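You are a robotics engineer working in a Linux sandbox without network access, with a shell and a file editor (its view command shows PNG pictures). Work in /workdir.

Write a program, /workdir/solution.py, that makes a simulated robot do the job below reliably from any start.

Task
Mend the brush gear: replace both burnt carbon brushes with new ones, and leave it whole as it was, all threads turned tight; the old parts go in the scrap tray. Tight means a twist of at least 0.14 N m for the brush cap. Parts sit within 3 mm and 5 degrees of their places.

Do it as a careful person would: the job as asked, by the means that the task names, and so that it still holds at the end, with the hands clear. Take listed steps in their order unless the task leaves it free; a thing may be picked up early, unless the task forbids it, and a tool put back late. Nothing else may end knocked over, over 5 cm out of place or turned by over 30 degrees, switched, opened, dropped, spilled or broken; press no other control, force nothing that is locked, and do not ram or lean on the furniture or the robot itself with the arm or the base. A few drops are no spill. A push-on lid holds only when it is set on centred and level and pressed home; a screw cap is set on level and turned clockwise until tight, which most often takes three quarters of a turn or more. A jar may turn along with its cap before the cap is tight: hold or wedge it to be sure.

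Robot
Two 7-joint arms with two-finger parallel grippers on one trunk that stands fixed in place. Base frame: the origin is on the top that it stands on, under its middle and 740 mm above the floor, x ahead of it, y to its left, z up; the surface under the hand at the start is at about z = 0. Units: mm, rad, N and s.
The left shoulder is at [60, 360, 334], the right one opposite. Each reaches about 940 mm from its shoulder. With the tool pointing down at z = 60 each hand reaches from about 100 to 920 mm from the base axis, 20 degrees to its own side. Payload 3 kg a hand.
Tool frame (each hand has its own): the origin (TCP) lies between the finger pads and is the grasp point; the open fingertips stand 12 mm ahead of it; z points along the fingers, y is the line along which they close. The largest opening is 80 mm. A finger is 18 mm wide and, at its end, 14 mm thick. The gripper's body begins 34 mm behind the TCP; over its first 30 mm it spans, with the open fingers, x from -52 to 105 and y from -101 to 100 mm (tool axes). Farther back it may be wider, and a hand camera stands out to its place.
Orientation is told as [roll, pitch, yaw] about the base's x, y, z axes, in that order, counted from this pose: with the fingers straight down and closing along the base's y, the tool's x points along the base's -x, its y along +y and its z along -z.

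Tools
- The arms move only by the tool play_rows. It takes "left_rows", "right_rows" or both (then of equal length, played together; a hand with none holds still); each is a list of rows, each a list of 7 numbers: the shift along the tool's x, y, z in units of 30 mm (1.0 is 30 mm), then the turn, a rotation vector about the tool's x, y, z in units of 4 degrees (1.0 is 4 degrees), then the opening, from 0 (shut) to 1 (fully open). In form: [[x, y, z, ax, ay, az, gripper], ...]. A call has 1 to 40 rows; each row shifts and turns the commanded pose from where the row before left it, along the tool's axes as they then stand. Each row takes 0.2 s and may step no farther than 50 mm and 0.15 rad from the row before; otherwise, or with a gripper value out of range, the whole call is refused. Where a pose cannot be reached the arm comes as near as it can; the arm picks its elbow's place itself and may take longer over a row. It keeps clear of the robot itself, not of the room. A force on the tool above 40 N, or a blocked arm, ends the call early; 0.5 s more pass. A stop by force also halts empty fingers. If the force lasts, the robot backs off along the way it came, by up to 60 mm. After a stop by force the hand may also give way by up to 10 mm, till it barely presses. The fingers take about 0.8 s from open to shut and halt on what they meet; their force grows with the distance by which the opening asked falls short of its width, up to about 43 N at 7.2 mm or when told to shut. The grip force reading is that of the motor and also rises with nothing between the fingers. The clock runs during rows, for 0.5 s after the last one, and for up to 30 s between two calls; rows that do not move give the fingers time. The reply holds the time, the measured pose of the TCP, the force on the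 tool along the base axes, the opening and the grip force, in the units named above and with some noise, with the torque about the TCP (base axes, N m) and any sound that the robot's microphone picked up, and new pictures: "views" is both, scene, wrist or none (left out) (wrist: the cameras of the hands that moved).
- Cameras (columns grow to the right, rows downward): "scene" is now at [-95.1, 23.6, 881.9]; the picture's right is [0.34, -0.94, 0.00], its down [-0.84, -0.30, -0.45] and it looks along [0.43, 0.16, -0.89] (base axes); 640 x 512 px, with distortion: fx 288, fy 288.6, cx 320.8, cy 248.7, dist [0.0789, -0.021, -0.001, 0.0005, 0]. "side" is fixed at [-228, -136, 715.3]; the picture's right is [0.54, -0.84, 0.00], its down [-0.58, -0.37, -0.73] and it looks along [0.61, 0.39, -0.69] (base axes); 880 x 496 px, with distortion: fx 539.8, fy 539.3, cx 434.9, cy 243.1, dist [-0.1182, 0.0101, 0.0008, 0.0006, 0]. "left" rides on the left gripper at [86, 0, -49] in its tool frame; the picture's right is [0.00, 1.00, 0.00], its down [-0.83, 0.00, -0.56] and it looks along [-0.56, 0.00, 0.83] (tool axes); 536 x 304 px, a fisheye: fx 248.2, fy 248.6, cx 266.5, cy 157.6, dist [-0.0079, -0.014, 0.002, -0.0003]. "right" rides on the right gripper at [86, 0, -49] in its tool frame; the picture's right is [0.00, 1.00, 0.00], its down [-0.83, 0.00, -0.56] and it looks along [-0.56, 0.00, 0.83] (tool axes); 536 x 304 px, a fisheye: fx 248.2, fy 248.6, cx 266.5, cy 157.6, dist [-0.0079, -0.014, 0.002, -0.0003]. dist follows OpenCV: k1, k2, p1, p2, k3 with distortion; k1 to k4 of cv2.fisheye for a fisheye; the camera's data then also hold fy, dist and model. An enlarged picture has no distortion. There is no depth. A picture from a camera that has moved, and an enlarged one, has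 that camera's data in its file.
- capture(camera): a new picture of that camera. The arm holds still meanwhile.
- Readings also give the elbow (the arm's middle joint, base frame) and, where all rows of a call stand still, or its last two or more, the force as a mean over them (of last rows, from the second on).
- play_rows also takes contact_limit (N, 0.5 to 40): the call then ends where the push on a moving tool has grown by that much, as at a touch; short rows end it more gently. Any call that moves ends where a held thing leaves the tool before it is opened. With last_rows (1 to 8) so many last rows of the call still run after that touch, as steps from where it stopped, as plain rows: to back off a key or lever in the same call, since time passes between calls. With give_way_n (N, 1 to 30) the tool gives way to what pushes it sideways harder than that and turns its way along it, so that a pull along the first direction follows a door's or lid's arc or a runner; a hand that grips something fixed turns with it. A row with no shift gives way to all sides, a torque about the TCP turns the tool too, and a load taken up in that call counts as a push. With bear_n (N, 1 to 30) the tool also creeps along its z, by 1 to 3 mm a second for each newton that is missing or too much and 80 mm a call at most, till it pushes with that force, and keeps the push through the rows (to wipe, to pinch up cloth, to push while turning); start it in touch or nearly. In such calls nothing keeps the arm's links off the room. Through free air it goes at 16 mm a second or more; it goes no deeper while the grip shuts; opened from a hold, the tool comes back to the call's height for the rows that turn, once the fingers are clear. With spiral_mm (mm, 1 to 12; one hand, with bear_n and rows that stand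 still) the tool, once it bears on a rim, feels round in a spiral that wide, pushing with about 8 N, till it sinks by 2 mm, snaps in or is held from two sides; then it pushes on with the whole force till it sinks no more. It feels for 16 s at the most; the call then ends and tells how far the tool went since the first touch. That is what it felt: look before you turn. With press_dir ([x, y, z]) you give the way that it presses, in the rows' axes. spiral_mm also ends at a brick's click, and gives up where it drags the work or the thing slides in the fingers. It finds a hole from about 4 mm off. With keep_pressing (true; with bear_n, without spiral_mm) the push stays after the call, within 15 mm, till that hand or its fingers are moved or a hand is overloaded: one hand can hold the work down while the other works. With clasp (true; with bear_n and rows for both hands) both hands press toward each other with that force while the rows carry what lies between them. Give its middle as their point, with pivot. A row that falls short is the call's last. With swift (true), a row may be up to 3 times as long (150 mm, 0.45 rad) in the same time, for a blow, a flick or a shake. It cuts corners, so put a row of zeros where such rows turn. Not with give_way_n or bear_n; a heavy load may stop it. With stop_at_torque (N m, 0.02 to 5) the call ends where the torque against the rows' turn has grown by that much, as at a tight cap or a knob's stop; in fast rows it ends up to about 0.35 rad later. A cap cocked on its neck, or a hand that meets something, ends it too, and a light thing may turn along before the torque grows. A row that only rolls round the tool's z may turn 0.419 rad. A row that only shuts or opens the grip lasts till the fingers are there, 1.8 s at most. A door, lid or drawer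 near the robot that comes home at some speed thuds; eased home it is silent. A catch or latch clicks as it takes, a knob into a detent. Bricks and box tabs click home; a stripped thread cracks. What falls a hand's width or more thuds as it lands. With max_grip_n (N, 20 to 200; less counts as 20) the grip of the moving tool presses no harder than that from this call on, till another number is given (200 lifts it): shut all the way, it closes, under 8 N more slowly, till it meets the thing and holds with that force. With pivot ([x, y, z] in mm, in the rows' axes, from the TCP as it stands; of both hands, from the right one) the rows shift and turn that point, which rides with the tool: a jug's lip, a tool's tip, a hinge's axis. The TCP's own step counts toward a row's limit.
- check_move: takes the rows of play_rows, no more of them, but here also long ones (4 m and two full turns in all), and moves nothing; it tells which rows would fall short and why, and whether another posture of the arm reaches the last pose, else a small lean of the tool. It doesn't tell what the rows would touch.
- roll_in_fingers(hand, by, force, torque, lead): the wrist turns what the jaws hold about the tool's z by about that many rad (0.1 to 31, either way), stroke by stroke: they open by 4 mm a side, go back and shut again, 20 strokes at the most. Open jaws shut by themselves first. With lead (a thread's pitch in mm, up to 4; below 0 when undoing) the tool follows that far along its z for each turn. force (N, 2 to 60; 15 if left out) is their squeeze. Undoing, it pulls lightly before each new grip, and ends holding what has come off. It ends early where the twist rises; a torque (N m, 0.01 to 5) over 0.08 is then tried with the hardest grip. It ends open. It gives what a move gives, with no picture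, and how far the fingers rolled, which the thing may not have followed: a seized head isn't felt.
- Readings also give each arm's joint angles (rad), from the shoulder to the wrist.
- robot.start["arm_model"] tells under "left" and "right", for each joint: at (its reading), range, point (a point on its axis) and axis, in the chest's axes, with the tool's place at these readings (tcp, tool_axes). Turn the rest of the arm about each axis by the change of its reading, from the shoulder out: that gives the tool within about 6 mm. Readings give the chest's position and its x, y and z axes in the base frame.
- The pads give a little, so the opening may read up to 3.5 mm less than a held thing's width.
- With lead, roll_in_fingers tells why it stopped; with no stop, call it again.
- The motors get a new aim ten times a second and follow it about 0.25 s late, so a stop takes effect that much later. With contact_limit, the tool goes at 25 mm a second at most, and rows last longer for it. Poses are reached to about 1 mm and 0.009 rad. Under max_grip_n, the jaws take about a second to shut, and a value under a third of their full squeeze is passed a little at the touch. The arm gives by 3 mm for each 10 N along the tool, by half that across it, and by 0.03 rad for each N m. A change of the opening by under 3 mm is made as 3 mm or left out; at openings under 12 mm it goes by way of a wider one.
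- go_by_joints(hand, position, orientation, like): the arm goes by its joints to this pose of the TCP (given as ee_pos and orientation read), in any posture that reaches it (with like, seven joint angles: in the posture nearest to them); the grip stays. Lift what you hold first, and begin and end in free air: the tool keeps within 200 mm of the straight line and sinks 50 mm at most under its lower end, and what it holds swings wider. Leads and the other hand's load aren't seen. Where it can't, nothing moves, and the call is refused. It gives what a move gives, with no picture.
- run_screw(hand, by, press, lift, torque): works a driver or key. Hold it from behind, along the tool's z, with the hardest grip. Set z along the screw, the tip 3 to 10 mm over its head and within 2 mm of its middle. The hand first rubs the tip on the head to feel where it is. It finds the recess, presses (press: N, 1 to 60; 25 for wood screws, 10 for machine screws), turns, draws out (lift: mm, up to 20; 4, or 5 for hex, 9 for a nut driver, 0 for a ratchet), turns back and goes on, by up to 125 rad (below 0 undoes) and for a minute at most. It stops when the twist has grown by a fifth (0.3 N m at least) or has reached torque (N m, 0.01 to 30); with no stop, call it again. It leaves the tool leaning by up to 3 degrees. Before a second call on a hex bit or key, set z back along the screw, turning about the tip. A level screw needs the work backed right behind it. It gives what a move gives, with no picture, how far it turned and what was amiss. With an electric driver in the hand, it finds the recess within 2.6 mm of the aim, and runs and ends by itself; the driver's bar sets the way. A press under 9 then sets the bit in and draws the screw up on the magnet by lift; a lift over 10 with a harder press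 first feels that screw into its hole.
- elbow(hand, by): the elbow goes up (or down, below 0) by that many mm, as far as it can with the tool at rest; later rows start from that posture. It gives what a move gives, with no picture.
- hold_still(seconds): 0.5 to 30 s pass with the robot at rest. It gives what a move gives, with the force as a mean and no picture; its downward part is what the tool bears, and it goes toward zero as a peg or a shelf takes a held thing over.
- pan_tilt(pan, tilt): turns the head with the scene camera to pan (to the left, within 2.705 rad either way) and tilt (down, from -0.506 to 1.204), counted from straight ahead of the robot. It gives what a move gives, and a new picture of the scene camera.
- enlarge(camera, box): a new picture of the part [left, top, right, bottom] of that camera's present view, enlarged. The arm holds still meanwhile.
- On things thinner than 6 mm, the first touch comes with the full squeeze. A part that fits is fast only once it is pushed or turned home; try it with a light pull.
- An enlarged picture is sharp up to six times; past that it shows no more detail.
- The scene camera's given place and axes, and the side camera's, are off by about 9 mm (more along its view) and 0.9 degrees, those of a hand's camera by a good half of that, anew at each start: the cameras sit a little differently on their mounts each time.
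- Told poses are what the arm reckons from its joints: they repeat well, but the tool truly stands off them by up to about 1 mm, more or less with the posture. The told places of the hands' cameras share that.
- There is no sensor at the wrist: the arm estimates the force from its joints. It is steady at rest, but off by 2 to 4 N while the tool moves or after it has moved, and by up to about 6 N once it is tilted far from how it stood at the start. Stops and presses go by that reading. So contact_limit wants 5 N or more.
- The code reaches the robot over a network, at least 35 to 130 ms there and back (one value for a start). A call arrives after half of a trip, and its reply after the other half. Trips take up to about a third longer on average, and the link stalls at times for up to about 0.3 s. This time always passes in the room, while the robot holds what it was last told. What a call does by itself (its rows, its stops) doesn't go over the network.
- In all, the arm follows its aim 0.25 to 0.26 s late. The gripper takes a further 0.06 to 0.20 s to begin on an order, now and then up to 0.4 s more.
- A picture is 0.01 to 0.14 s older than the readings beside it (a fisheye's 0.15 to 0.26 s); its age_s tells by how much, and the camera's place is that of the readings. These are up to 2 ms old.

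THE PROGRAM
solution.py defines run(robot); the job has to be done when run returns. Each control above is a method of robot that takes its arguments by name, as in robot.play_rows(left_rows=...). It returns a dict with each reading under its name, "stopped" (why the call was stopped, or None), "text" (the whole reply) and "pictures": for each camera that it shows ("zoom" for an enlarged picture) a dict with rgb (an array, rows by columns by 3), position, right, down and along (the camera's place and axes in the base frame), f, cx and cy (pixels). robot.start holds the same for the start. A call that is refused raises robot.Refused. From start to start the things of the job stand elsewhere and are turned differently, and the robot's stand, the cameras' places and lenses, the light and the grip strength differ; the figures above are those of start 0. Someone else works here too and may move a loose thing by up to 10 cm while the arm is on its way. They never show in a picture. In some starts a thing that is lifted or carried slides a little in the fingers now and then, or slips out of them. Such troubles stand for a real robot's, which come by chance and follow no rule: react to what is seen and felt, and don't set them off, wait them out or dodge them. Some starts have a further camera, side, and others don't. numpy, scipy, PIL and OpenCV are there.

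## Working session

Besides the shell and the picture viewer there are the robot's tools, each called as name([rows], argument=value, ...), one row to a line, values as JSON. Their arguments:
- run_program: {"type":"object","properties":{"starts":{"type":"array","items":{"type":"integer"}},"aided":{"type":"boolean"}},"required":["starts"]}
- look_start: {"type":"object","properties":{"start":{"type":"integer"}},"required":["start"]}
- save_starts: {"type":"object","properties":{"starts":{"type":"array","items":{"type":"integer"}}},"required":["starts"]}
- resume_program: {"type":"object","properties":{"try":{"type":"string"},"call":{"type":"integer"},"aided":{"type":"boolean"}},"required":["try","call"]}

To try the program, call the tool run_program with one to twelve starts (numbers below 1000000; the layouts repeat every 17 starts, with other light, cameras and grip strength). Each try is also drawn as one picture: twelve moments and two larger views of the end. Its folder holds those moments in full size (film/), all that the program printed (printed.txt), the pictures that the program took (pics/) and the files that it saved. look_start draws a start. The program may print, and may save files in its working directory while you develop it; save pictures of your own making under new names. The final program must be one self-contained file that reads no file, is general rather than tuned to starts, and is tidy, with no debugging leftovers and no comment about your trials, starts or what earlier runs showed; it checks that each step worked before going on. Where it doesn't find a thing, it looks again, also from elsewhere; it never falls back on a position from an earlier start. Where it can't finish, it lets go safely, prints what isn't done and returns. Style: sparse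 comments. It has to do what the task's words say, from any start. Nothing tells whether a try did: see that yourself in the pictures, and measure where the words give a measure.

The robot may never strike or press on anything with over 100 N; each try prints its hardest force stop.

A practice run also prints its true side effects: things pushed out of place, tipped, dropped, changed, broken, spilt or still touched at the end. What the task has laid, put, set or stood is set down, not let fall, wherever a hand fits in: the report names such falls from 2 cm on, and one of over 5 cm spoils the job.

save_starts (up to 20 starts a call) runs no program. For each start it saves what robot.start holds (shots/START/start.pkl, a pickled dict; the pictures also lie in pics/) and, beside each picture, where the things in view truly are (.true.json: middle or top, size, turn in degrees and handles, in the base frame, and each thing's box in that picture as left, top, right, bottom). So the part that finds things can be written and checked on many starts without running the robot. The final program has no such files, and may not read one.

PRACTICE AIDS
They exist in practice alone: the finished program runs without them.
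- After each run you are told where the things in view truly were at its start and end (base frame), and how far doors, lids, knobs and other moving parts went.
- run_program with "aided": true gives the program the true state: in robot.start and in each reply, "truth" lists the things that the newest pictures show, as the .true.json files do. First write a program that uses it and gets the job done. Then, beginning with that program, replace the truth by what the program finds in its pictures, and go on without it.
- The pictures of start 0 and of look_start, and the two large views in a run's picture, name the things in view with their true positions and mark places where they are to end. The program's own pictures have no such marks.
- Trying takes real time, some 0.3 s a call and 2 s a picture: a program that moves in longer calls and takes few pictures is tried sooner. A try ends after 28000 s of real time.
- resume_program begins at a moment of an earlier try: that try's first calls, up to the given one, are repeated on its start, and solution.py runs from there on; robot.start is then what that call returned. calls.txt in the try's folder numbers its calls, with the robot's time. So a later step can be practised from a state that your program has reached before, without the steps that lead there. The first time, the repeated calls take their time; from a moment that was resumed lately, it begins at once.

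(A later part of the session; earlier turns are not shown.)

```bash
cd /workdir && cat dev/hand.py
```

```text
CLEAR, HOVER = 14.0, 48.0
APPROACH = [(40, -200, 340, 90), (0, 0, 340, 0)]
RING = [(0, 0, 230, yaw) for yaw in (-80, 5, 95, 185)]
BEYOND = [(230, 90, 290, 170), (130, 150, 290, 60)]
FURTHER = [(-20, 190, 290, -60), (-120, 60, 290, 100), (330, 150, 290, 20), (200, 260, 290, 0), (-150, -80, 340, 0)]


def upright(pose):
    return pose.R[2, 2] > 0.7


def lying(pose):
    return abs(pose.R[2, 2]) < 0.7


def squared(R, way):
    """The nearest orientation that has one of its axes along `way`."""
    axis = max([*R.T, *-R.T], key=lambda a: a @ way)
    return Rotation.align_vectors([way], [axis])[0].as_matrix() @ R


def aligned(pose, was):
    """Of two poses that look alike, half a turn apart, the one nearer to how the thing was."""
    return pose if pose.R[:, 0] @ was.R[:, 0] >= 0 else pose * flat(0, 0, 0, HALF)


def spanned(thing, goal):
    """How wide a thing is between the jaws at a goal."""
    pts = tool(goal).local(thing.pose(thing.kind.skin))
    return 2 * abs(pts[(abs(pts[:, 0]) < 11) & (pts[:, 2] < 12.5), 1]).max(initial=0)


def grip_point(thing, along, pitch):
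    """Where a thing is gripped: on its axis, but with the fingertips clear of what it rests on."""
    at, floor = thing.pose([0, 0, along]), thing.pose(thing.kind.corners)[:, 2].min()
    return np.r_[at[:2], max(at[2], floor + 1 + 12 * math.cos(pitch) + 9 * abs(math.sin(pitch)))]


def leeway(gap, goal):
    return min(gap(backed(goal, back)) for back in (0, 15, 30))


def apart(one, other):
    return np.linalg.norm((one - other) * [1, 1, 1, 40, 40])


class Handler:
    """Finds, takes, carries and sets down loose things with one hand."""

    def __init__(self, robot):
        self.robot, self.arm = robot, Arm(robot, "right")
        self.room = self.held = self.grip = self.askew = None
        self.barred = []

    @property
    def load(self):
        return None if self.held is None else self.grip(self.held.kind.skin)

    def route(self, goal, *then):
        """Goals that lead over everything to a goal, from which the arm can go on to `then`; or None."""
        arm, here = self.arm, self.arm.here
        gap = self.room.gauge(max(arm.width, arm.opening), self.load, margin=6)
        hub = np.r_[self.room.gear([40, 20, 200]), (here[3] + goal[3]) / 2, 0]
        leave, enter = (shifted(end, way * min(1, 100 / (np.linalg.norm(way) + 1)))
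                        for end in (here, goal) for way in [(hub - end)[:3] * [1, 1, 0]])
        misses = 0
        for via in ([], [leave, enter], [np.r_[here[:3], goal[3:]]], [np.r_[goal[:3], here[3:]]],
                    [leave], [enter], [leave, hub, enter]):
            stops, path = [here, *via, goal], []
            for leg in np.array(list(zip(stops, stops[1:]))):
                leg[:, 2] = leg[:, 2].max()
                line = np.linspace(*leg, 2 + int(np.abs((leg[1] - leg[0]) * [1, 1, 1, 110, 110]).max() / 9))
                path += [shifted(end, max(0, CLEAR - min(map(gap, line))) * UP) for end in leg[:1]]
                path += [np.r_[leg[1, :2], path[-1][2], leg[1, 3:]]]
            if max(stop[2] for stop in path) < 400:
                short = arm.shortfalls(*path, goal, *then)
                if not any(short):
                    return path + [goal]
                misses += short[-1]
                if misses > 1:
                    break
        return None

    def follow(self, path, within=4.0):
        """Goes along a path; where the arm is blocked, it rises and returns False."""
        try:
            self.arm.reach(*path, within=within)
        except Blocked:
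            self.arm.go(shifted(self.arm.here, 70 * UP), step=20)
            return False
        return True

    def travel(self, goal):
        """Lifts what is held clear, and goes to a goal."""
        arm = self.arm
        if self.held:
            rise = 12 - self.room.gauge(arm.width, self.load)(arm.here)
            if rise > 2:
                arm.go(shifted(arm.here, rise * UP), step=6)
        for _ in range(2):
            path = self.route(goal)
            if path and self.follow(path):
                return
        raise Blocked("there is no way to where the hand is needed")

    def visit(self, goal):
        """Goes to a place to look from, or higher up if something stands there; False if the arm cannot."""
        if self.room:
            path = self.route(shifted(goal, max(0, CLEAR - self.room.gauge(80, self.load, margin=12)(goal)) * UP))
        else:
            path = None if any(self.arm.shortfalls(goal)) else [goal]
        return path is not None and self.follow(path, 60)

    def shots(self, frame, stations):
        """Wide views from those of some stations (x, y, z, yaw in a frame) that the arm can reach."""
        return [self.look() for *at, yaw in stations if self.visit(self.arm.goal(frame(at), frame.yaw + rad(yaw)))]

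    def look(self, at=None, size=0.0):
        view = self.arm.look(at, size)
        if self.held:
            view.cover(self.arm.at(self.load))
        return view

    def glance(self, kind, pose, span, but=None):
        """Looks from where the hand is for a thing near a pose; returns where it is, or None."""
        box = pose(kind.corners)
        views = self.room.prepare([self.look(box.mean(0), 1.3 * kind.size + span + 15)], but)
        found, score = match(views, kind, pose.p * [1, 1, 0], box[:, 2].min(), span)
        trace_glance(self, kind, pose, found, score)
        if score > (SURE if kind is TRAY else FAIR):
            return aligned(found, pose)
        return pose if but and score > FAINT and np.linalg.norm(found.p - pose.p) < 8 else None

    def look_closely(self, kind, pose):
        """Goes to see whether a thing really rests about there."""
        arm, box = self.arm, pose(kind.corners)
        for turn in (0, 80, -80):
            yaw = arm.heading(pose.p) + rad(turn)
            for back in (40, 110):
                at = np.r_[box.mean(0)[:2], box[:, 2].max()] + rot_z(yaw) @ [-back, 0, 70 + kind.size + back / 2]
                if self.visit(arm.goal(at, yaw, -rad(back - 40) / 4)):
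                    found = self.glance(kind, pose, 12)
                    if found:
                        return found
                    break
        return None

    def pick_out(self, views, kind, middle, radius, count, under=120):
        """Poses of up to `count` things, where the heights are `under` so much; doubtful ones are looked at closely."""
        poses = []
        for pose, score in search(self.room.prepare(views), kind, self.room, middle, radius, count, under):
            if len(poses) < count:
                pose = pose if score > SURE else self.look_closely(kind, pose)
                if pose is not None and all(np.linalg.norm(pose.p - other.p) > 11 for other in poses):
                    poses.append(pose)
        return poses

    def on_seat(self, views, thing, least):
        """The pose at which some views show a thing on or just above its seat, or None."""
        shifts = np.outer(np.arange(0, 13, 2), UP)
        score = rate(self.room.prepare(views, thing), thing.kind, thing.seat, shifts)
        trace_note("on seat", score.max(), score.argmax())
        return thing.seat.moved(shifts[score.argmax()]) if score.max() > least else None

    def find(self, thing):
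        """Looks for a thing that has got away, first round where it was and then everywhere."""
        arm, gear = self.arm, self.room.gear
        # A burnt brush shows faintly in its holder: unless the fingers have just missed it there, they will feel for it.
        least = FAINT if thing.kind is BURNT and not (thing.pose and thing.seated) else FAIR
        was, thing.pose = thing.pose or arm.at * self.grip, None
        if self.held is thing:
            self.held = None
        if self.held is None:
            arm.open(80)
        trace_pose("lost", self, thing.kind, was)
        around = [(-50, 0, 250, 0), (-30, -40, 250, 100), (-30, 40, 250, -80)]
        rounds = [(flat(*was.p[:2], 0, arm.heading(was.p)), around, was.p, 200),
                  (gear, RING[::3] + BEYOND + APPROACH[::-1], gear([60, 60, 0]), 420), (gear, FURTHER, gear([60, 60, 0]), 480)]
        views = []
        for frame, stations, middle, radius in rounds:
            views += self.shots(frame, stations)
            seated = thing.seat and views and self.on_seat(views, thing, least)
            for pose in [seated] if seated else self.pick_out(views, thing.kind, middle, radius, 1, LOW + 10):
                thing.pose = aligned(pose, was)
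                trace_pose("found", self, thing.kind, thing.pose)
                return self.review(views, thing, was.p)
        raise Trouble(f"a {thing.kind.name} cannot be found")

    def review(self, views, but, middle):
        """Finds anew those other loose things round a place that some views no longer show where they were."""
        for thing in self.room.things:
            kind, was = thing.kind, thing.pose
            if was and thing is not but and kind is not BURNT and not thing.seated and math.dist(was.p, middle) < 200:
                _, score = match(self.room.prepare(views, thing), kind, was.p * [1, 1, 0], was(kind.corners)[:, 2].min(), 6)
                trace_note("review", kind.name, was.p, score)
                if score < SURE:
                    thing.pose = None
                    thing.pose = aligned([*self.pick_out(views, kind, was.p, 130, 1, LOW + 10), was][0], was)
                    trace_pose("reviewed", self, kind, thing.pose)

    def level_grips(self, thing, dearest=math.inf):
        """Grips from above, as (cost, goal); those that take a thing askew or by its ends only serve to move it."""
        arm, kind, pose = self.arm, thing.kind, thing.pose
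        if kind is CAP and not lying(pose):
            ways = [(0, arm.mid_yaw(pose.p) + rad(turn), 0) for turn in range(-120, 121, 30)]
        else:
            most = 0 if kind in (GUARD, CAP) else 45 if upright(pose) else 30
            # A cap is hollow: by its ends it is taken high up, at the rim.
            ways = [(cost + 4 * bool(skew) + abs(skew) / 30, math.atan2(side[1], side[0]) + rad(turn + skew), lift)
                    for side, cost, lift in zip(pose.R.T, (0.5, 0, 4) if kind is GUARD else (0, 0.5, 4), (0, 0, 13 * (kind is CAP)))
                    if abs(side[2]) < 0.72 for turn in (90, -90) for skew in range(-most, most + 1, 15)]
        return [(total, arm.goal(grip_point(thing, along, pitch) + lift * UP, yaw, pitch))
                for cost, yaw, lift in ways for along in (kind.holds if lying(pose) else [kind.hold])
                for pitch in np.radians([0, 12, -12, 25, -25, 35, -35])
                if (total := cost + lying(pose) * abs(along) / 12 + 7 * abs(pitch)) < dearest]

    def square_grips(self, thing):
        return self.level_grips(thing, 1)

    def slanted_grips(self, thing):
        """The grips that let the wrist turn a thing a quarter toward upright; it must not lean toward the shoulder."""
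        pose, slant = thing.pose, rad(35 if thing.kind is CAP else 48)
        yaws = [math.atan2(pose.R[1, 2], pose.R[0, 2])] if lying(pose) else np.radians(np.arange(0, 360, 30))
        return [(0, self.arm.goal(grip_point(thing, thing.kind.hold, slant), yaw, slant))
                for yaw in yaws if math.cos(yaw - self.arm.heading(pose.p)) > -0.5]

    def plan_grip(self, thing, grips, tight=False):
        """The handiest of some grips that has room and is in reach, with the way there and the opening."""
        arm, ranked = self.arm, []
        gauge = functools.cache(lambda opening: self.room.gauge(opening, but=thing, margin=-6 * tight))
        for cost, goal in grips(thing):
            failures = sum(apart(goal, other) < 8 for other in self.barred)
            for play in (24, 12, 8)[:2 + tight] if arm.roll_margin(goal) > -0.1 and failures < 2 else ():
                opening = 2 * round(spanned(thing, goal) / 2) + play
                gap = leeway(gauge(opening), goal) if opening <= 80 else 0
                if gap > 0.5:
                    cost += (play < 20) + max(0, 8 - gap) / 16 + arm.strain(goal) / 40 + 8 * failures
                    ranked.append((cost + 0.1 * abs(goal[3] - arm.here[3]), goal, opening))
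                    break
        trace_note("grips", len(ranked))
        for _, goal, opening in sorted(ranked, key=lambda r: r[0])[:40]:
            path = self.route(backed(goal, HOVER), goal)
            if path:
                return path, goal, opening
            self.barred.append(goal)
        return None

    def take(self, thing, grips, tight=False):
        """Grips a thing after a last look at it; False if none of the grips will do."""
        arm = self.arm
        for _ in range(4):
            plan = self.plan_grip(thing, grips, tight)
            if plan is None:
                return False
            path, planned, arm.opening = plan
            if not self.follow(path):
                self.barred.append(planned)
                continue
            was, pose = thing.pose, self.glance(thing.kind, thing.pose, 12, thing)
            if pose is None:
                break
            thing.pose = pose
            if abs(pose.R[2, 2] - was.R[2, 2]) > 0.5:
                raise Turned(f"a {thing.kind.name} has tipped over")
            near = [goal for _, goal in grips(thing) if apart(goal, planned) < 6]
            if near:
                self.seize(thing, min(near, key=lambda goal: apart(goal, planned)))
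                return True
        raise Lost(f"a {thing.kind.name} is not in its place")

    def seize(self, thing, goal):
        arm, kind, width = self.arm, thing.kind, spanned(thing, goal)
        try:
            arm.go(backed(goal, 30))
            arm.go(goal, step=5, contact_limit=12)
            if np.linalg.norm(arm.at.p - goal[:3]) > 3:
                self.barred.append(goal)
                raise Lost(f"the fingers cannot get round a {kind.name}")
            arm.shut(min(width, *kind.widths), width)
        except Lost:
            self.let_go(width)
            raise
        grip = arm.at.inv() * thing.pose
        # The jaws centre and square what they shut on, unless it jams on its corners.
        self.askew = kind is not CAP and not -3.5 < arm.width - kind.widths[abs(grip.R[1, :2]).argmax()] < 1
        R = grip.R if self.askew else squared(grip.R, vec(0, 1, 0))
        self.held, self.grip, thing.pose = thing, Pose(grip.p * [1, 0, 1], R), None

    def let_go(self, width, back=40):
        self.arm.open(width + 18)
        self.held = None
        self.arm.go(backed(self.arm.here, back), step=20)

    def goal_for(self, pose):
        return self.arm.goal_of(pose * self.grip.inv())

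    def hover(self, pose, height):
        """Brings the held thing over a pose and looks at it; returns the view, or None if it has slid in the fingers."""
        arm, kind = self.arm, self.held.kind
        self.travel(shifted(self.goal_for(pose), height * UP))
        view = arm.look(arm.at(self.load).mean(0), 1.3 * kind.size + 22)
        paint(view, self.room.tint)
        own = copy.copy(view)
        own.told, own.levels = arm.at.inv() * view.told, {1: own}
        grip = in_hand(own, kind, self.grip)
        trace_grip(self, grip or self.grip, grip is None)
        if grip is None:
            return None
        self.grip = grip
        view.cover(arm.at(self.load))
        return view

    def set_down(self, pose):
        """Lowers the held thing till it bears at a pose and lets go; False if something is in the way."""
        arm, thing, goal = self.arm, self.held, self.goal_for(pose)
        self.travel(shifted(goal, 28 * UP))
        if not arm.go(shifted(goal, 12 * UP), step=4, contact_limit=8):
            arm.go(shifted(goal, -12 * UP), step=1.5, contact_limit=6)
        if arm.at.p[2] > goal[2] + 18:
            self.room.bound[np.linalg.norm((self.room.cells - pose.p)[..., :2], axis=-1) < thing.kind.size] = LOW
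            return False
        thing.pose = pose
        if thing.kind is CAP:
            self.shed_cap()
        else:
            self.let_go(arm.width)
        return True

    def shed_cap(self):
        """Lets go of a cap and feels whether it has stayed; one that clings to a pad is rubbed off on the table."""
        arm, down, clear, self.held = self.arm, self.arm.here, 20 - self.load[:, 2].min(), None
        for _ in range(12):
            arm.open(56)
            arm.go(backed(down, clear), step=14)
            arm.open(0)
            if arm.width < 5:
                return
            trace_note("CLINGS")
            arm.go(backed(down, -7), step=4)
            arm.play([[0, 0, 0, 0, 0, -1.5, 0], [0, 0, 0, 0, 0, 0, 0.7]])
        raise Trouble("a cap clings to a finger")

    def table_places(self):
        """Open places on the table, as (cost, place): best are roomy ones near the gear, with no new brush on the way."""
        size, start = min(self.held.kind.size, 25), self.arm.at.p * [1, 1, 0]
        pts, room = self.room.open_places()
        cost = np.linalg.norm(pts - self.room.gear([0, 80, 0]), axis=1) - 3 * np.minimum(room, size + 30)
        good = (room > size + 12) & (pts[:, 0] > 80) & (cost < 350)
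        ways = np.linspace(start, pts, 30)
        for brush in self.room.things:
            if brush.kind is NEW and brush.pose and not brush.seated:
                cost += 160 * (np.linalg.norm((ways - brush.pose.p)[..., :2], axis=-1).min(0) < self.held.kind.size + 10)
        return list(zip(cost[good], pts[good]))

    def spots(self, places, rest, next_grips):
        """Resting poses for the held thing with room to let go and for one of the next grips, the handiest first.

        With each come the goals that the arm has to reach there."""
        arm, kind, here = self.arm, self.held.kind, self.arm.here
        gap, room_for = self.room.gauge(arm.width + 24, margin=3), self.room.gauge(0, self.load, margin=9)
        next_gap = self.room.gauge(max(kind.widths) + 24, margin=6)

        def will_do(grip):
            return (max(arm.strain(grip), arm.strain(backed(grip, HOVER))) < 20 and leeway(next_gap, grip) > 0.5
                    and all(apart(grip, other) > 20 for other in self.barred))

        yaws = here[3] + np.radians(np.arange(0, 360, 30)) - self.goal_for(kind.resting(0, 0, 0, 0, rest))[3]
        options = [(cost + 10 * arm.strain(goal) + 8 * abs(goal[3] - here[3]), pose, goal) for cost, at in places
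                   for pose in (kind.resting(*at, yaw, rest) for yaw in yaws) for goal in [self.goal_for(pose)]]
        for _, pose, goal in sorted(options, key=lambda option: option[0]):
            if arm.roll_margin(goal) > 0.1 and gap(goal) > -1.5 and room_for(goal) > -3:
                if next_grips is None:
                    yield pose, [goal, backed(goal, HOVER)]
                    continue
                grips = sorted((grip for _, grip in next_grips(Thing(kind, pose))), key=lambda grip: abs(grip[3] - goal[3]))
                for grip in itertools.islice(filter(will_do, grips), 1):
                    yield pose, [goal, backed(goal, HOVER), backed(grip, HOVER), grip]

    def park(self, next_grips, rest=ON_END, places=None):
        """Sets the held thing down at the best of some places; returns whether the next grips have room there."""
        tried = []
        for wish in [next_grips] * 3 + [None] * 2:
            fresh = ((pose, goals) for pose, goals in self.spots(places or self.table_places(), rest, wish)
                     if all(apart(goals[0], other) > 20 for other in tried))
            for pose, goals in itertools.islice(fresh, 12):
                tried.append(goals[0])
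                if self.route(shifted(goals[0], 28 * UP), *goals):
                    if self.set_down(pose):
                        return wish is not None
                    break
        raise Trouble(f"there is no room to set a {self.held.kind.name} down")

    def as_held(self):
        """The way of resting that is nearest to how the held thing hangs."""
        return squared((self.arm.at * self.grip).R, UP)

    def make_room(self, thing, middle, reach):
        """For a thing's sake, moves one other part out of some reach of a place; False if there is none to move."""
        def distance(at, part):
            return math.dist(at[:2], middle[:2]) - part.kind.size

        def move(part):
            if not (upright(part.pose) and self.take(part, self.level_grips)):
                return False
            places = [(cost + 8 * max(0, reach + 15 - distance(at, part)), at) for cost, at in self.table_places()]
            self.park(self.square_grips, ON_END, places)
            return True

        near = [part for part in self.room.things if part is not thing and part.kind in (GUARD, CAP, NEW)
                and part.pose and not part.seated and distance(part.pose.p, part) < reach]
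        near.sort(key=lambda part: distance(part.pose.p, part))
        return any(self.insist(part, functools.partial(move, part)) for part in near)

    def pick_up(self, thing):
        """Takes a thing from above, if need be after making room round it, or at last with hardly any to spare."""
        for _ in range(3):
            if self.take(thing, self.level_grips):
                return True
            if not self.make_room(thing, thing.pose.p, 100):
                break
        return self.take(thing, self.level_grips, tight=True)

    def turn_up(self, thing):
        """Turns a thing a quarter toward upright or, where the hand has no room for that, lays it where it has."""
        if self.take(thing, self.slanted_grips):
            # A cap is too low for the hand to lean the whole way; it settles by itself.
            short = rad(22) * (thing.kind is CAP)
            held, way = (self.arm.at * self.grip).R, self.arm.at.R[:, 1]
            rest = rotvec(short * way) @ squared(rotvec(-HALF / 2 * way) @ held, UP)
            self.park(self.square_grips if rest[2, 2] > 0.7 else self.slanted_grips, rest)
        elif self.pick_up(thing):
            if not self.park(self.slanted_grips, self.as_held()):
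                self.make_room(thing, self.room.gear([90, 190, 0]), 220)
        else:
            return False
        return True

    def fetch(self, thing, lean=0.0):
        """Takes a thing upright in a hand that leans by `lean` at most, setting it down in between if need be."""
        for _ in range(10):
            if not (self.pick_up(thing) if upright(thing.pose) else self.turn_up(thing)):
                raise Trouble(f"the hand cannot get at a {thing.kind.name}")
            if self.held:
                if not self.askew and abs(self.arm.here[4]) < lean + 0.05:
                    return
                self.park(self.square_grips)
        raise Trouble(f"a {thing.kind.name} cannot be taken squarely")

    def insist(self, thing, action):
        """Does something with a thing; whenever the thing gets away, finds it and begins again."""
        for _ in range(8):
            try:
                return action()
            except Turned:
                trace_note("TURNED")
                continue
            except Lost as why:
                trace_note("LOST", why)
                self.find(thing)
        raise Trouble(f"a {thing.kind.name} keeps getting away")

    def give_up(self):
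        """Sets down what is held, if need be right where it is, and takes the hand away."""
        arm = self.arm
        with contextlib.suppress(Trouble, self.robot.Refused):
            if arm.holding:
                self.park(None, self.as_held())
        with contextlib.suppress(Trouble, self.robot.Refused):
            if arm.holding:
                arm.go(np.r_[arm.at.p[:2], 12, arm.here[3:]], step=4, contact_limit=6)
        with contextlib.suppress(Trouble, self.robot.Refused):
            arm.open(max(arm.opening, arm.width + 18))
            arm.go(shifted(arm.here, max(0, 260 - arm.at.p[2]) * UP), step=20)
```

```bash
cd /workdir && cat dev/job.py
```

```text
STROKE, TIGHT, GENTLE_GRIP = rad(270), 0.3, 28


class Job(Handler):
    def __init__(self, robot):
        super().__init__(robot)
        self.guard = self.tray = None
        self.caps, self.burnt, self.new = [], [], []

    def steps(self):
        yield "finding the parts", self.survey
        yield "standing the new brushes up", self.stand_up
        yield "taking off the guard", lambda: self.take_off(self.guard)
        for verb, step in (("unscrewing cap", lambda k: self.take_off(self.caps[k])), ("scrapping burnt brush", self.scrap),
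                           ("fitting new brush", self.fit_brush), ("screwing on cap", self.screw_on)):
            for k in (0, 1):
                yield f"{verb} {k + 1}", functools.partial(step, k)
        yield "putting the guard back", self.put_on_guard
        yield "taking the hand away", lambda: self.travel(self.arm.goal(self.room.gear([0, 0, 260]), self.arm.here[3]))

    def park_left_arm(self):
        left = Arm(self.robot, "left")
        left.reach(*[np.r_[left.shoulder + 480 * vec(math.cos(a), math.sin(a)), 480, a, 0] for a in np.radians([30, 70, 110])],
                   within=40)
        a = rad(152)
        with contextlib.suppress(self.robot.Refused):
            self.robot.go_by_joints(hand="left", position=[*(left.shoulder + 520 * vec(math.cos(a), math.sin(a))), 480],
                                    orientation=[0, 0, a], like=[-a, 0.1, 0, 1.5, 0, 1.4, 0])

    def spot(self):
        """Rough pose of the gear, from the head's camera."""
        for pan in (None, 0.0, 0.7, -0.5):
            if pan is not None:
                self.robot.pan_tilt(pan=pan, tilt=1.1)
            gear = spot_gear(View(self.robot.enlarge(camera="scene", box=[120, 60, 520, 420])["pictures"]["zoom"]))
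            if gear is not None:
                return gear
        raise Trouble("the brush gear cannot be seen")

    def survey(self):
        arm = self.arm
        self.park_left_arm()
        arm.reach(shifted(arm.here, UP * max(0, 340 - arm.at.p[2])))
        rough = self.spot()
        views = self.shots(rough, APPROACH)
        ring = self.shots(rough, RING)
        views += self.shots(rough, BEYOND)
        gear = calibrate(ring, views, arm.mount, rough)
        if gear is None:
            raise Trouble("the brush gear cannot be made out")
        views += ring
        room = self.room = Room(gear, np.median(np.vstack([v.soft[:380][v.clear[:380] > 0] for v in ring]), 0), arm.shoulder)
        self.guard = room.add(GUARD, *[gear.moved(GUARD_SEAT * UP)] * 2)
        self.caps, self.burnt = ([room.add(kind, seat, seat) for seat in (holder.moved(z * UP) for holder in room.holders)]
                                 for kind, z in ((CAP, CAP_SEAT), (BURNT, BRUSH_SEAT)))
        trace_pose("gear", self, GUARD, gear)
        for view in views:
            room.carve(view)
        for stations in ([], FURTHER):
            more = self.shots(gear, stations)
            views += more
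            for view in more:
                room.carve(view)
            if self.tray is None:
                for pose in self.pick_out(views, TRAY, gear([120, 60, 0]), 400, 1):
                    self.tray = room.add(TRAY, pose)
                    room.bound[over(TRAY.shape[0], pose, room.cells, 7)] = 0
                    room.trim_leaflet()
            self.new += [room.add(NEW, pose) for pose in self.pick_out(views, NEW, gear([80, 80, 0]), 420, 2 - len(self.new))]
            if self.tray and len(self.new) == 2:
                break
        else:
            raise Trouble("the scrap tray and two new brushes cannot all be found")
        for view in views:
            room.carve(view)
        # A brush behind the gear is fitted first, while the hand has most room there.
        self.new.sort(key=lambda brush: gear.local(brush.pose.p)[1])
        for thing in [self.tray] + self.new:
            trace_pose("seen", self, thing.kind, thing.pose)

    def stand_up(self):
        """Stands up the new brushes that lie, while the table and the tray are still empty."""
        def stand(brush):
            for _ in range(3):
                if upright(brush.pose) or not self.turn_up(brush):
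                    return

        for brush in self.new:
            self.insist(brush, functools.partial(stand, brush))

    def seat_seen(self, thing, freedom):
        """The pose of a thing on its seat as a look shows it, or None."""
        box = thing.pose(thing.kind.corners)
        views = self.room.prepare([self.look(box.mean(0), thing.kind.size + 20)], thing)
        pose, share = max((fit(views, thing.kind.shape, thing.pose.moved(z * UP), freedom, 3) for z in (0, 4, 8)),
                          key=lambda found: found[1])
        trace_sits(self, thing, pose, share, rate(views, thing.kind, pose)[0])
        return pose if share > 0.4 else None

    def sits(self, thing, felt):
        """Whether a thing is down on its seat: as a look shows it, or failing that as it was felt."""
        pose = self.seat_seen(thing, SEATED)
        return felt if pose is None else pose.p[2] < thing.seat.p[2] + 2.5

    def pull(self, thing):
        """Grips a thing on its seat and, if it is a cap, unscrews it."""
        arm, kind = self.arm, thing.kind
        yaw = arm.mid_yaw(thing.pose.p) - STROKE / 2 if kind is CAP else self.room.gear.yaw + HALF / 2 * (kind is not GUARD)
        arm.opening = kind.widths[kind is GUARD] + 20
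        self.travel(backed(arm.goal(thing.pose([0, 0, kind.hold]), yaw), HOVER))
        seen = self.seat_seen(thing, vec(2, 2, 0.3, 0, 0, 0))
        if seen is not None and np.linalg.norm(seen.p - thing.pose.p) < 4:
            thing.pose = thing.pose.moved((seen.p - thing.pose.p) * [1, 1, 0])
            thing.seat = thing.seat.moved((seen.p - thing.seat.p) * [1, 1, 0])
        self.seize(thing, arm.goal(thing.pose([0, 0, kind.hold]), yaw))
        if kind is CAP:
            self.unscrew()

    def unscrew(self):
        arm, start = self.arm, self.arm.here[3]
        for stroke in range(16):
            arm.roll(-STROKE, CAP_LEAD)
            if stroke >= 3:
                at = arm.here
                if not arm.go(shifted(at, 7 * UP), step=1.2, contact_limit=12) and arm.at.p[2] > at[2] + 5:
                    return
                arm.go(at)
            arm.open(46)
            arm.roll(arm.here[3] - start)
            arm.shut(*CAP.widths)
        self.let_go(arm.width)
        raise Trouble("a cap does not come off")

    def take_off(self, thing):
        def attempt():
            if thing.seated:
                self.pull(thing)
            elif self.room.on_plate(thing.pose(thing.kind.corners), 5).any():
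                self.fetch(thing, rad(35))
            if self.held:
                self.park(self.square_grips)

        self.insist(thing, attempt)

    def in_tray(self, thing):
        return over(TRAY.shape[0], self.tray.pose, thing.pose(thing.kind.corners), 4).all()

    def scrap(self, k):
        brush, was_set_down = self.burnt[k], []

        def attempt():
            if brush.seated:
                self.pull(brush)
            elif was_set_down and self.in_tray(brush) or not self.pick_up(brush):
                if self.in_tray(brush):
                    return
                raise Trouble("the hand cannot get at a burnt brush")
            self.check_tray()
            best = vec((-26, 26)[k], 0, TRAY_FLOOR)
            places = grid(-39, 40, -13, 14, 13, TRAY_FLOOR).reshape(-1, 3)
            self.park(None, self.as_held(), [(3 * math.dist(at, best), self.tray.pose(at)) for at in places])
            was_set_down.append(True)
            brush.pose = self.glance(BURNT, brush.pose, 9, brush) or self.miss(brush)

        self.insist(brush, attempt)
        brush.seat = None

    def miss(self, thing):
        raise Lost(f"a {thing.kind.name} is not where it was set down")

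    def check_tray(self):
        """Looks at the tray from above; if it has been moved, finds it and what is in it again."""
        tray, was = self.tray, self.tray.pose
        inside = [brush for brush in self.burnt if brush.pose and self.in_tray(brush)]
        self.travel(self.arm.goal(was([0, 0, 150]), self.arm.here[3]))
        seen = self.glance(TRAY, was, 16, tray)
        if seen is None:
            self.find(tray)
        else:
            tray.pose = seen
        for brush in inside:
            brush.pose = tray.pose * was.inv() * brush.pose

    def mount(self, thing, attempt, lean=0.0):
        """Fetches a thing and tries to seat it; after a miss it is set down and taken anew."""
        def persist():
            for _ in range(5):
                if thing.seated:
                    self.pull(thing)
                    self.park(self.square_grips)
                self.fetch(thing, lean)
                if attempt():
                    return
                trace_note("MISS", thing.kind.name)
                if self.held:
                    self.park(self.square_grips)
            raise Trouble(f"a {thing.kind.name} does not go home")

        self.insist(thing, persist)

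    def fit_brush(self, k):
        arm, brush, holder = self.arm, self.new[k], self.room.holders[k]
        brush.seat = holder.moved(BRUSH_SEAT * UP)

        def push_in():
            seat = max((brush.seat * flat(0, 0, 0, turn) for turn in (0, HALF)),
                       key=lambda pose: arm.roll_margin(self.goal_for(pose)))
            view = self.hover(seat, 54)
            if view is None:
                return False
            slot, share = fit([view], HOLDER, holder, vec(2, 2, 0, 0, 0, 0), 2)
            trace_holder(self, k, slot, share)
            goal = self.goal_for(seat.moved((slot.p - holder.p) * (share > 0.5)))
            arm.go(shifted(goal, 43 * UP), step=10)
            arm.go(shifted(goal, 34 * UP), step=5, contact_limit=8)
            arm.go(shifted(goal, -2 * UP), step=2, contact_limit=6)
            if arm.at.p[2] > goal[2] + 3:
                arm.play(arm.still(2), bear_n=10, spiral_mm=3, press_dir=(-UP @ arm.axes).tolist())
            if arm.at.p[2] > goal[2] + 6:
                return False
            felt, brush.pose = arm.at.p[2] < goal[2] + 3, brush.seat
            self.let_go(arm.width)
            return self.sits(brush, felt)

        self.mount(brush, push_in, rad(25))

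    def screw_on(self, k):
        arm, cap = self.arm, self.caps[k]
        seat = cap.seat
        start = arm.mid_yaw(seat.p) + STROKE / 2

        def set_on():
            turned = Pose(seat.p, rot_z(start - self.goal_for(seat)[3]) @ seat.R)
            if self.hover(turned, 42) is None:
                return False
            goal = self.goal_for(turned)
            if not arm.go(shifted(goal, 28 * UP), step=5, contact_limit=8):
                arm.go(shifted(goal, 4 * UP), step=2, contact_limit=5)
            if arm.at.p[2] > goal[2] + 13:
                return False
            cap.pose = seat
            turns = self.tighten(seat, start)
            self.let_go(CAP.widths[0] - 9)
            return turns is not None and self.sits(cap, turns > 2.3)

        self.mount(cap, set_on)

    def tighten(self, seat, start):
        """Turns a cap till the twist stops it twice running; returns how many turns it took, or None."""
        arm, stops, turned = self.arm, 0, 0.0
        for _ in range(14):
            arm.shut(*CAP.widths, GENTLE_GRIP)
            stopped = arm.roll(STROKE, 0, 0.41 if turned < 2 and not stops else 0.2, bear_n=5, stop_at_torque=TIGHT)
            turn = start - arm.here[3]
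            turned += turn / FULL
            stops = 0 if "torque" not in str(stopped) else stops + 1 if turn < rad(35) else 1
            arm.open(46)
            if stops > 1:
                trace_note("turned", turned)
                return turned
            arm.roll(-turn)
            arm.go(np.r_[seat([0, 0, CAP.hold + max(0, 8.5 - CAP_LEAD * turned)]), start, 0])
        return None

    def put_on_guard(self):
        arm, guard = self.arm, self.guard

        def press_on():
            if self.hover(guard.seat, 54) is None:
                return False
            goal = self.goal_for(guard.seat)
            arm.go(shifted(goal, 44 * UP), step=10)
            if arm.go(shifted(goal, 10 * UP), step=5, contact_limit=8):
                return False
            arm.go(shifted(goal, -6 * UP), step=1.5, contact_limit=8)
            for force in (18, 26, 30, 30):
                if "snap" not in arm.reply["text"]:
                    arm.play(arm.still(8), bear_n=force)
            if "snap" not in arm.reply["text"]:
                return False
            guard.pose = guard.seat
            self.let_go(arm.width, 70)
            return self.sits(guard, True)

        self.mount(guard, press_on)


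def run(robot):
    job = Job(robot)
    steps = list(job.steps())
    for done, (name, step) in enumerate(steps):
        trace_step(job, name)
        try:
            step()
        except (Trouble, robot.Refused) as why:
            trace_error()
            job.give_up()
            print(f"Stopped: {why}. Not done: {', '.join(name for name, _ in steps[done:])}.")
            return
    trace_step(job, "end")
```

run_program(starts=[63,65,71,76,80,82,83,84], aided=true)

```text
start 63: the program ran to its end; ended at 942 s after 796 calls; force stops 0; side effects: none; picture: runs/047_start63/film.png
truly, at the start (base frame, mm): new carbon brush middle [296.0, 248.0, 23.0], turned 165.0 degrees; new carbon brush middle [406.0, 158.0, 6.0], turned 85.0 degrees; brush guard middle [290.0, 64.0, 104.0], turned -135.0 degrees; scrap top [484.0, 214.0, 4.0], turned -146.0 degrees; leaflet middle [561.0, -9.0, 133.0], turned -127.0 degrees; yellow coil middle [523.0, 460.0, 12.0], turned -116.0 degrees; blue coil middle [590.0, 392.0, 12.0], turned -139.0 degrees; blue coil middle [590.0, 534.0, 12.0], turned -150.0 degrees; scrap tray middle [484.0, 214.0, 15.0], turned -146.0 degrees; hand nut middle [633.0, 315.0, 8.0], turned -135.0 degrees; red coil middle [654.0, 463.0, 12.0], turned -155.0 degrees
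truly, at the end (base frame, mm): new carbon brush middle [303.0, -87.0, 23.0], turned -166.0 degrees; new carbon brush middle [214.0, 166.0, 6.0], turned 166.0 degrees; brush cap middle [143.0, 112.0, 14.0], turned 166.0 degrees; brush guard middle [357.0, 363.0, 30.0], turned -137.0 degrees; burnt carbon brush middle [464.0, 199.0, 27.0], turned -135.0 degrees; burnt carbon brush middle [507.0, 228.0, 27.0], turned -135.0 degrees; scrap top [484.0, 214.0, 4.0], turned -146.0 degrees; yellow coil middle [523.0, 460.0, 12.0], turned -116.0 degrees; scrap tray middle [484.0, 214.0, 15.0], turned -146.0 degrees; blue coil middle [590.0, 392.0, 12.0], turned -139.0 degrees; hand nut middle [633.0, 315.0, 8.0], turned -135.0 degrees; blue coil middle [590.0, 534.0, 12.0], turned -150.0 degrees; red coil middle [654.0, 463.0, 12.0], turned -155.0 degrees; connection board middle [721.0, 368.0, 9.0], turned -135.0 degrees
Stopped: a new brush cannot be taken squarely. Not done: fitting new brush 1, fitting new brush 2, screwing on cap 1, screwing on cap 2, putting the guard back, taking the hand away.

start 65: the program ran to its end; ended at 1246 s after 1085 calls; force stops 0; side effects: none; picture: runs/047_start65/film.png
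truly, at the start (base frame, mm): new carbon brush middle [399.0, 200.0, 6.0], turned -172.0 degrees; new carbon brush middle [164.0, 131.0, 23.0], turned 95.0 degrees; brush guard middle [290.0, 64.0, 104.0], turned -135.0 degrees; scrap top [495.0, 240.0, 4.0], turned -128.0 degrees; yellow coil middle [523.0, 460.0, 12.0], turned -116.0 degrees; leaflet middle [612.0, 7.0, 133.0], turned -143.0 degrees; blue coil middle [590.0, 534.0, 12.0], turned -150.0 degrees; blue coil middle [590.0, 392.0, 12.0], turned -139.0 degrees; red coil middle [654.0, 463.0, 12.0], turned -155.0 degrees; scrap tray middle [495.0, 240.0, 15.0], turned -128.0 degrees; hand nut middle [633.0, 315.0, 8.0], turned -135.0 degrees; connection board middle [721.0, 368.0, 9.0], turned -135.0 degrees
truly, at the end (base frame, mm): new carbon brush middle [179.0, 147.0, 6.0], turned 93.0 degrees; new carbon brush middle [322.0, -67.0, 23.0], turned 34.0 degrees; brush cap middle [344.0, 347.0, 14.0], turned -135.0 degrees; brush cap middle [286.0, -121.0, 14.0], turned -16.0 degrees; brush guard middle [358.0, -140.0, 30.0], turned -135.0 degrees; burnt carbon brush middle [494.0, 217.0, 27.0], turned -135.0 degrees; burnt carbon brush middle [515.0, 249.0, 27.0], turned 165.0 degrees; scrap top [508.0, 238.0, 4.0], turned -122.0 degrees; scrap tray middle [508.0, 238.0, 15.0], turned -122.0 degrees; yellow coil middle [523.0, 460.0, 12.0], turned -116.0 degrees; blue coil middle [590.0, 392.0, 12.0], turned -139.0 degrees; hand nut middle [633.0, 315.0, 8.0], turned -135.0 degrees; blue coil middle [590.0, 534.0, 12.0], turned -150.0 degrees; red coil middle [654.0, 463.0, 12.0], turned -155.0 degrees
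LOST a new brush is not in its place
lost new brush [250. 220.   6.] yaw-94.8 z[ 91. -41.  -0.] 612.1
found new brush [201.2 280.8   6. ] yaw-24.9 z[ 91. -42.   0.] 633.2
CLINGS
Stopped: a new brush cannot be taken squarely. Not done: fitting new brush 1, fitting new brush 2, screwing on cap 1, screwing on cap 2, putting the guard back, taking the hand away.

start 71: the program ran to its end; ended at 553 s after 373 calls; force stops 0; side effects: none; picture: runs/047_start71/film.png
truly, at the start (base frame, mm): new carbon brush middle [94.0, 56.0, 23.0], turned -133.0 degrees; new carbon brush middle [189.0, 81.0, 23.0], turned 163.0 degrees; brush guard middle [219.0, -7.0, 104.0], turned -135.0 degrees; scrap top [369.0, 123.0, 4.0], turned 135.0 degrees; leaflet middle [510.0, -24.0, 133.0], turned -135.0 degrees; blue coil middle [520.0, 322.0, 12.0], turned -139.0 degrees; yellow coil middle [453.0, 389.0, 12.0], turned -116.0 degrees; hand nut middle [562.0, 244.0, 8.0], turned -135.0 degrees; red coil middle [583.0, 392.0, 12.0], turned -155.0 degrees; scrap tray middle [369.0, 123.0, 15.0], turned 135.0 degrees; blue coil middle [520.0, 463.0, 12.0], turned -150.0 degrees; connection board middle [651.0, 297.0, 9.0], turned -135.0 degrees
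truly, at the end (base frame, mm): new carbon brush middle [194.0, -32.0, 81.0], turned -135.0 degrees; new carbon brush middle [244.0, 18.0, 81.0], turned 45.0 degrees; brush guard middle [219.0, -7.0, 104.0], turned -135.0 degrees; burnt carbon brush middle [389.0, 105.0, 27.0], turned -135.0 degrees; burnt carbon brush middle [353.0, 141.0, 27.0], turned -135.0 degrees; scrap top [369.0, 123.0, 4.0], turned 135.0 degrees; scrap tray middle [369.0, 123.0, 15.0], turned 135.0 degrees; leaflet middle [510.0, -24.0, 133.0], turned -135.0 degrees
end 552.5

start 76: the program ran to its end; ended at 550 s after 367 calls; force stops 0; side effects: none; picture: runs/047_start76/film.png
truly, at the start (base frame, mm): new carbon brush middle [394.0, 89.0, 31.0], turned 41.0 degrees; new carbon brush middle [156.0, 149.0, 23.0], turned 9.0 degrees; brush guard middle [290.0, 64.0, 104.0], turned -135.0 degrees; scrap top [503.0, 215.0, 4.0], turned -91.0 degrees; leaflet middle [559.0, -50.0, 133.0], turned -136.0 degrees; yellow coil middle [523.0, 460.0, 12.0], turned -116.0 degrees; blue coil middle [590.0, 392.0, 12.0], turned -139.0 degrees; scrap tray middle [503.0, 215.0, 15.0], turned -91.0 degrees; hand nut middle [633.0, 315.0, 8.0], turned -135.0 degrees; blue coil middle [590.0, 534.0, 12.0], turned -150.0 degrees; red coil middle [654.0, 463.0, 12.0], turned -155.0 degrees
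truly, at the end (base frame, mm): new carbon brush middle [315.0, 88.0, 81.0], turned -135.0 degrees; new carbon brush middle [265.0, 39.0, 81.0], turned 45.0 degrees; brush guard middle [290.0, 64.0, 104.0], turned -134.0 degrees; burnt carbon brush middle [505.0, 187.0, 27.0], turned -135.0 degrees; burnt carbon brush middle [508.0, 240.0, 27.0], turned -135.0 degrees; scrap top [503.0, 215.0, 4.0], turned -91.0 degrees; leaflet middle [559.0, -50.0, 133.0], turned -136.0 degrees; scrap tray middle [503.0, 215.0, 15.0], turned -91.0 degrees
CLINGS
end 550.0

start 80: the program ran to its end; ended at 700 s after 457 calls; force stops 0; side effects: none; picture: runs/047_start80/film.png
truly, at the start (base frame, mm): new carbon brush middle [296.0, 248.0, 23.0], turned 165.0 degrees; new carbon brush middle [406.0, 158.0, 6.0], turned 85.0 degrees; brush guard middle [290.0, 64.0, 104.0], turned -135.0 degrees; scrap top [484.0, 214.0, 4.0], turned -146.0 degrees; leaflet middle [561.0, -9.0, 133.0], turned -127.0 degrees; scrap tray middle [484.0, 214.0, 15.0], turned -146.0 degrees; yellow coil middle [523.0, 460.0, 12.0], turned -116.0 degrees; blue coil middle [590.0, 392.0, 12.0], turned -139.0 degrees; hand nut middle [633.0, 315.0, 8.0], turned -135.0 degrees; blue coil middle [590.0, 534.0, 12.0], turned -150.0 degrees; red coil middle [654.0, 463.0, 12.0], turned -155.0 degrees
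truly, at the end (base frame, mm): new carbon brush middle [265.0, 39.0, 81.0], turned -135.0 degrees; new carbon brush middle [314.0, 88.0, 81.0], turned -135.0 degrees; brush guard middle [290.0, 64.0, 104.0], turned -135.0 degrees; burnt carbon brush middle [464.0, 199.0, 27.0], turned -135.0 degrees; burnt carbon brush middle [507.0, 229.0, 27.0], turned -135.0 degrees; scrap top [484.0, 214.0, 4.0], turned -146.0 degrees; leaflet middle [561.0, -9.0, 133.0], turned -127.0 degrees; scrap tray middle [484.0, 214.0, 15.0], turned -146.0 degrees
end 700.3

start 82: the program ran to its end; ended at 607 s after 406 calls; force stops 0; side effects: none; picture: runs/047_start82/film.png
truly, at the start (base frame, mm): new carbon brush middle [399.0, 200.0, 6.0], turned -172.0 degrees; new carbon brush middle [164.0, 131.0, 23.0], turned 95.0 degrees; brush guard middle [290.0, 64.0, 104.0], turned -135.0 degrees; scrap top [495.0, 240.0, 4.0], turned -128.0 degrees; leaflet middle [612.0, 7.0, 133.0], turned -143.0 degrees; yellow coil middle [523.0, 460.0, 12.0], turned -116.0 degrees; blue coil middle [590.0, 534.0, 12.0], turned -150.0 degrees; blue coil middle [590.0, 392.0, 12.0], turned -139.0 degrees; red coil middle [654.0, 463.0, 12.0], turned -155.0 degrees; hand nut middle [633.0, 315.0, 8.0], turned -135.0 degrees; scrap tray middle [495.0, 240.0, 15.0], turned -128.0 degrees; connection board middle [721.0, 368.0, 9.0], turned -135.0 degrees
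truly, at the end (base frame, mm): new carbon brush middle [315.0, 89.0, 81.0], turned 45.0 degrees; new carbon brush middle [265.0, 39.0, 81.0], turned 45.0 degrees; brush guard middle [290.0, 64.0, 104.0], turned -135.0 degrees; burnt carbon brush middle [480.0, 220.0, 27.0], turned -135.0 degrees; burnt carbon brush middle [512.0, 261.0, 27.0], turned -135.0 degrees; scrap top [495.0, 240.0, 4.0], turned -128.0 degrees; leaflet middle [612.0, 7.0, 133.0], turned -143.0 degrees; scrap tray middle [495.0, 240.0, 15.0], turned -128.0 degrees
end 606.7

start 83: the program ran to its end; ended at 557 s after 377 calls; force stops 0; side effects: none; picture: runs/047_start83/film.png
truly, at the start (base frame, mm): new carbon brush middle [382.0, -24.0, 23.0], turned -84.0 degrees; new carbon brush middle [241.0, 256.0, 23.0], turned 0.0 degrees; brush guard middle [290.0, 64.0, 104.0], turned -135.0 degrees; scrap top [490.0, 194.0, 4.0], turned -147.0 degrees; leaflet middle [556.0, -63.0, 133.0], turned -142.0 degrees; yellow coil middle [523.0, 460.0, 12.0], turned -116.0 degrees; blue coil middle [590.0, 392.0, 12.0], turned -139.0 degrees; scrap tray middle [490.0, 194.0, 15.0], turned -147.0 degrees; hand nut middle [633.0, 315.0, 8.0], turned -135.0 degrees; red coil middle [654.0, 463.0, 12.0], turned -155.0 degrees; blue coil middle [590.0, 534.0, 12.0], turned -150.0 degrees
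truly, at the end (base frame, mm): new carbon brush middle [314.0, 88.0, 81.0], turned -135.0 degrees; new carbon brush middle [265.0, 39.0, 81.0], turned 45.0 degrees; brush guard middle [290.0, 64.0, 104.0], turned -135.0 degrees; burnt carbon brush middle [469.0, 178.0, 27.0], turned -135.0 degrees; burnt carbon brush middle [514.0, 206.0, 27.0], turned -135.0 degrees; scrap top [490.0, 194.0, 4.0], turned -147.0 degrees; leaflet middle [556.0, -63.0, 133.0], turned -142.0 degrees; scrap tray middle [490.0, 194.0, 15.0], turned -147.0 degrees
slid brush cap 445.0
MISS brush cap
end 556.8

start 84: the program ran to its end; ended at 332 s after 221 calls; force stops 0; side effects: none; picture: runs/047_start84/film.png
truly, at the start (base frame, mm): new carbon brush middle [154.0, 131.0, 23.0], turned -133.0 degrees; new carbon brush middle [326.0, -24.0, 23.0], turned 0.0 degrees; brush guard middle [290.0, 64.0, 104.0], turned -135.0 degrees; scrap top [487.0, 162.0, 4.0], turned -129.0 degrees; leaflet middle [539.0, -44.0, 133.0], turned -135.0 degrees; yellow coil middle [523.0, 460.0, 12.0], turned -116.0 degrees; blue coil middle [590.0, 392.0, 12.0], turned -139.0 degrees; hand nut middle [633.0, 315.0, 8.0], turned -135.0 degrees; red coil middle [654.0, 463.0, 12.0], turned -155.0 degrees; blue coil middle [590.0, 534.0, 12.0], turned -150.0 degrees; scrap tray middle [487.0, 162.0, 15.0], turned -129.0 degrees; connection board middle [721.0, 368.0, 9.0], turned -135.0 degrees
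truly, at the end (base frame, mm): new carbon brush middle [154.0, 131.0, 23.0], turned -133.0 degrees; new carbon brush middle [354.0, -4.0, 6.0], turned -93.0 degrees; brush cap middle [305.0, 329.0, 14.0], turned -134.0 degrees; brush cap middle [269.0, -106.0, 14.0], turned 105.0 degrees; brush guard middle [233.0, 185.0, 30.0], turned -105.0 degrees; burnt carbon brush middle [471.0, 141.0, 27.0], turned -135.0 degrees; burnt carbon brush middle [505.0, 181.0, 27.0], turned -135.0 degrees; scrap top [488.0, 163.0, 4.0], turned -129.0 degrees; leaflet middle [539.0, -44.0, 133.0], turned -135.0 degrees; scrap tray middle [488.0, 163.0, 15.0], turned -129.0 degrees
LOST a part has slipped from the fingers
lost new brush [325.4 -24.5 125.7] yaw0.7 z[ -0.  -0. 100.] 295.7
found new brush [353.5  -5.5   6. ] yaw163.0 z[69. 73.  0.] 322.9
Stopped: the hand cannot get at a new brush. Not done: fitting new brush 1, fitting new brush 2, screwing on cap 1, screwing on cap 2, putting the guard back, taking the hand away.
```

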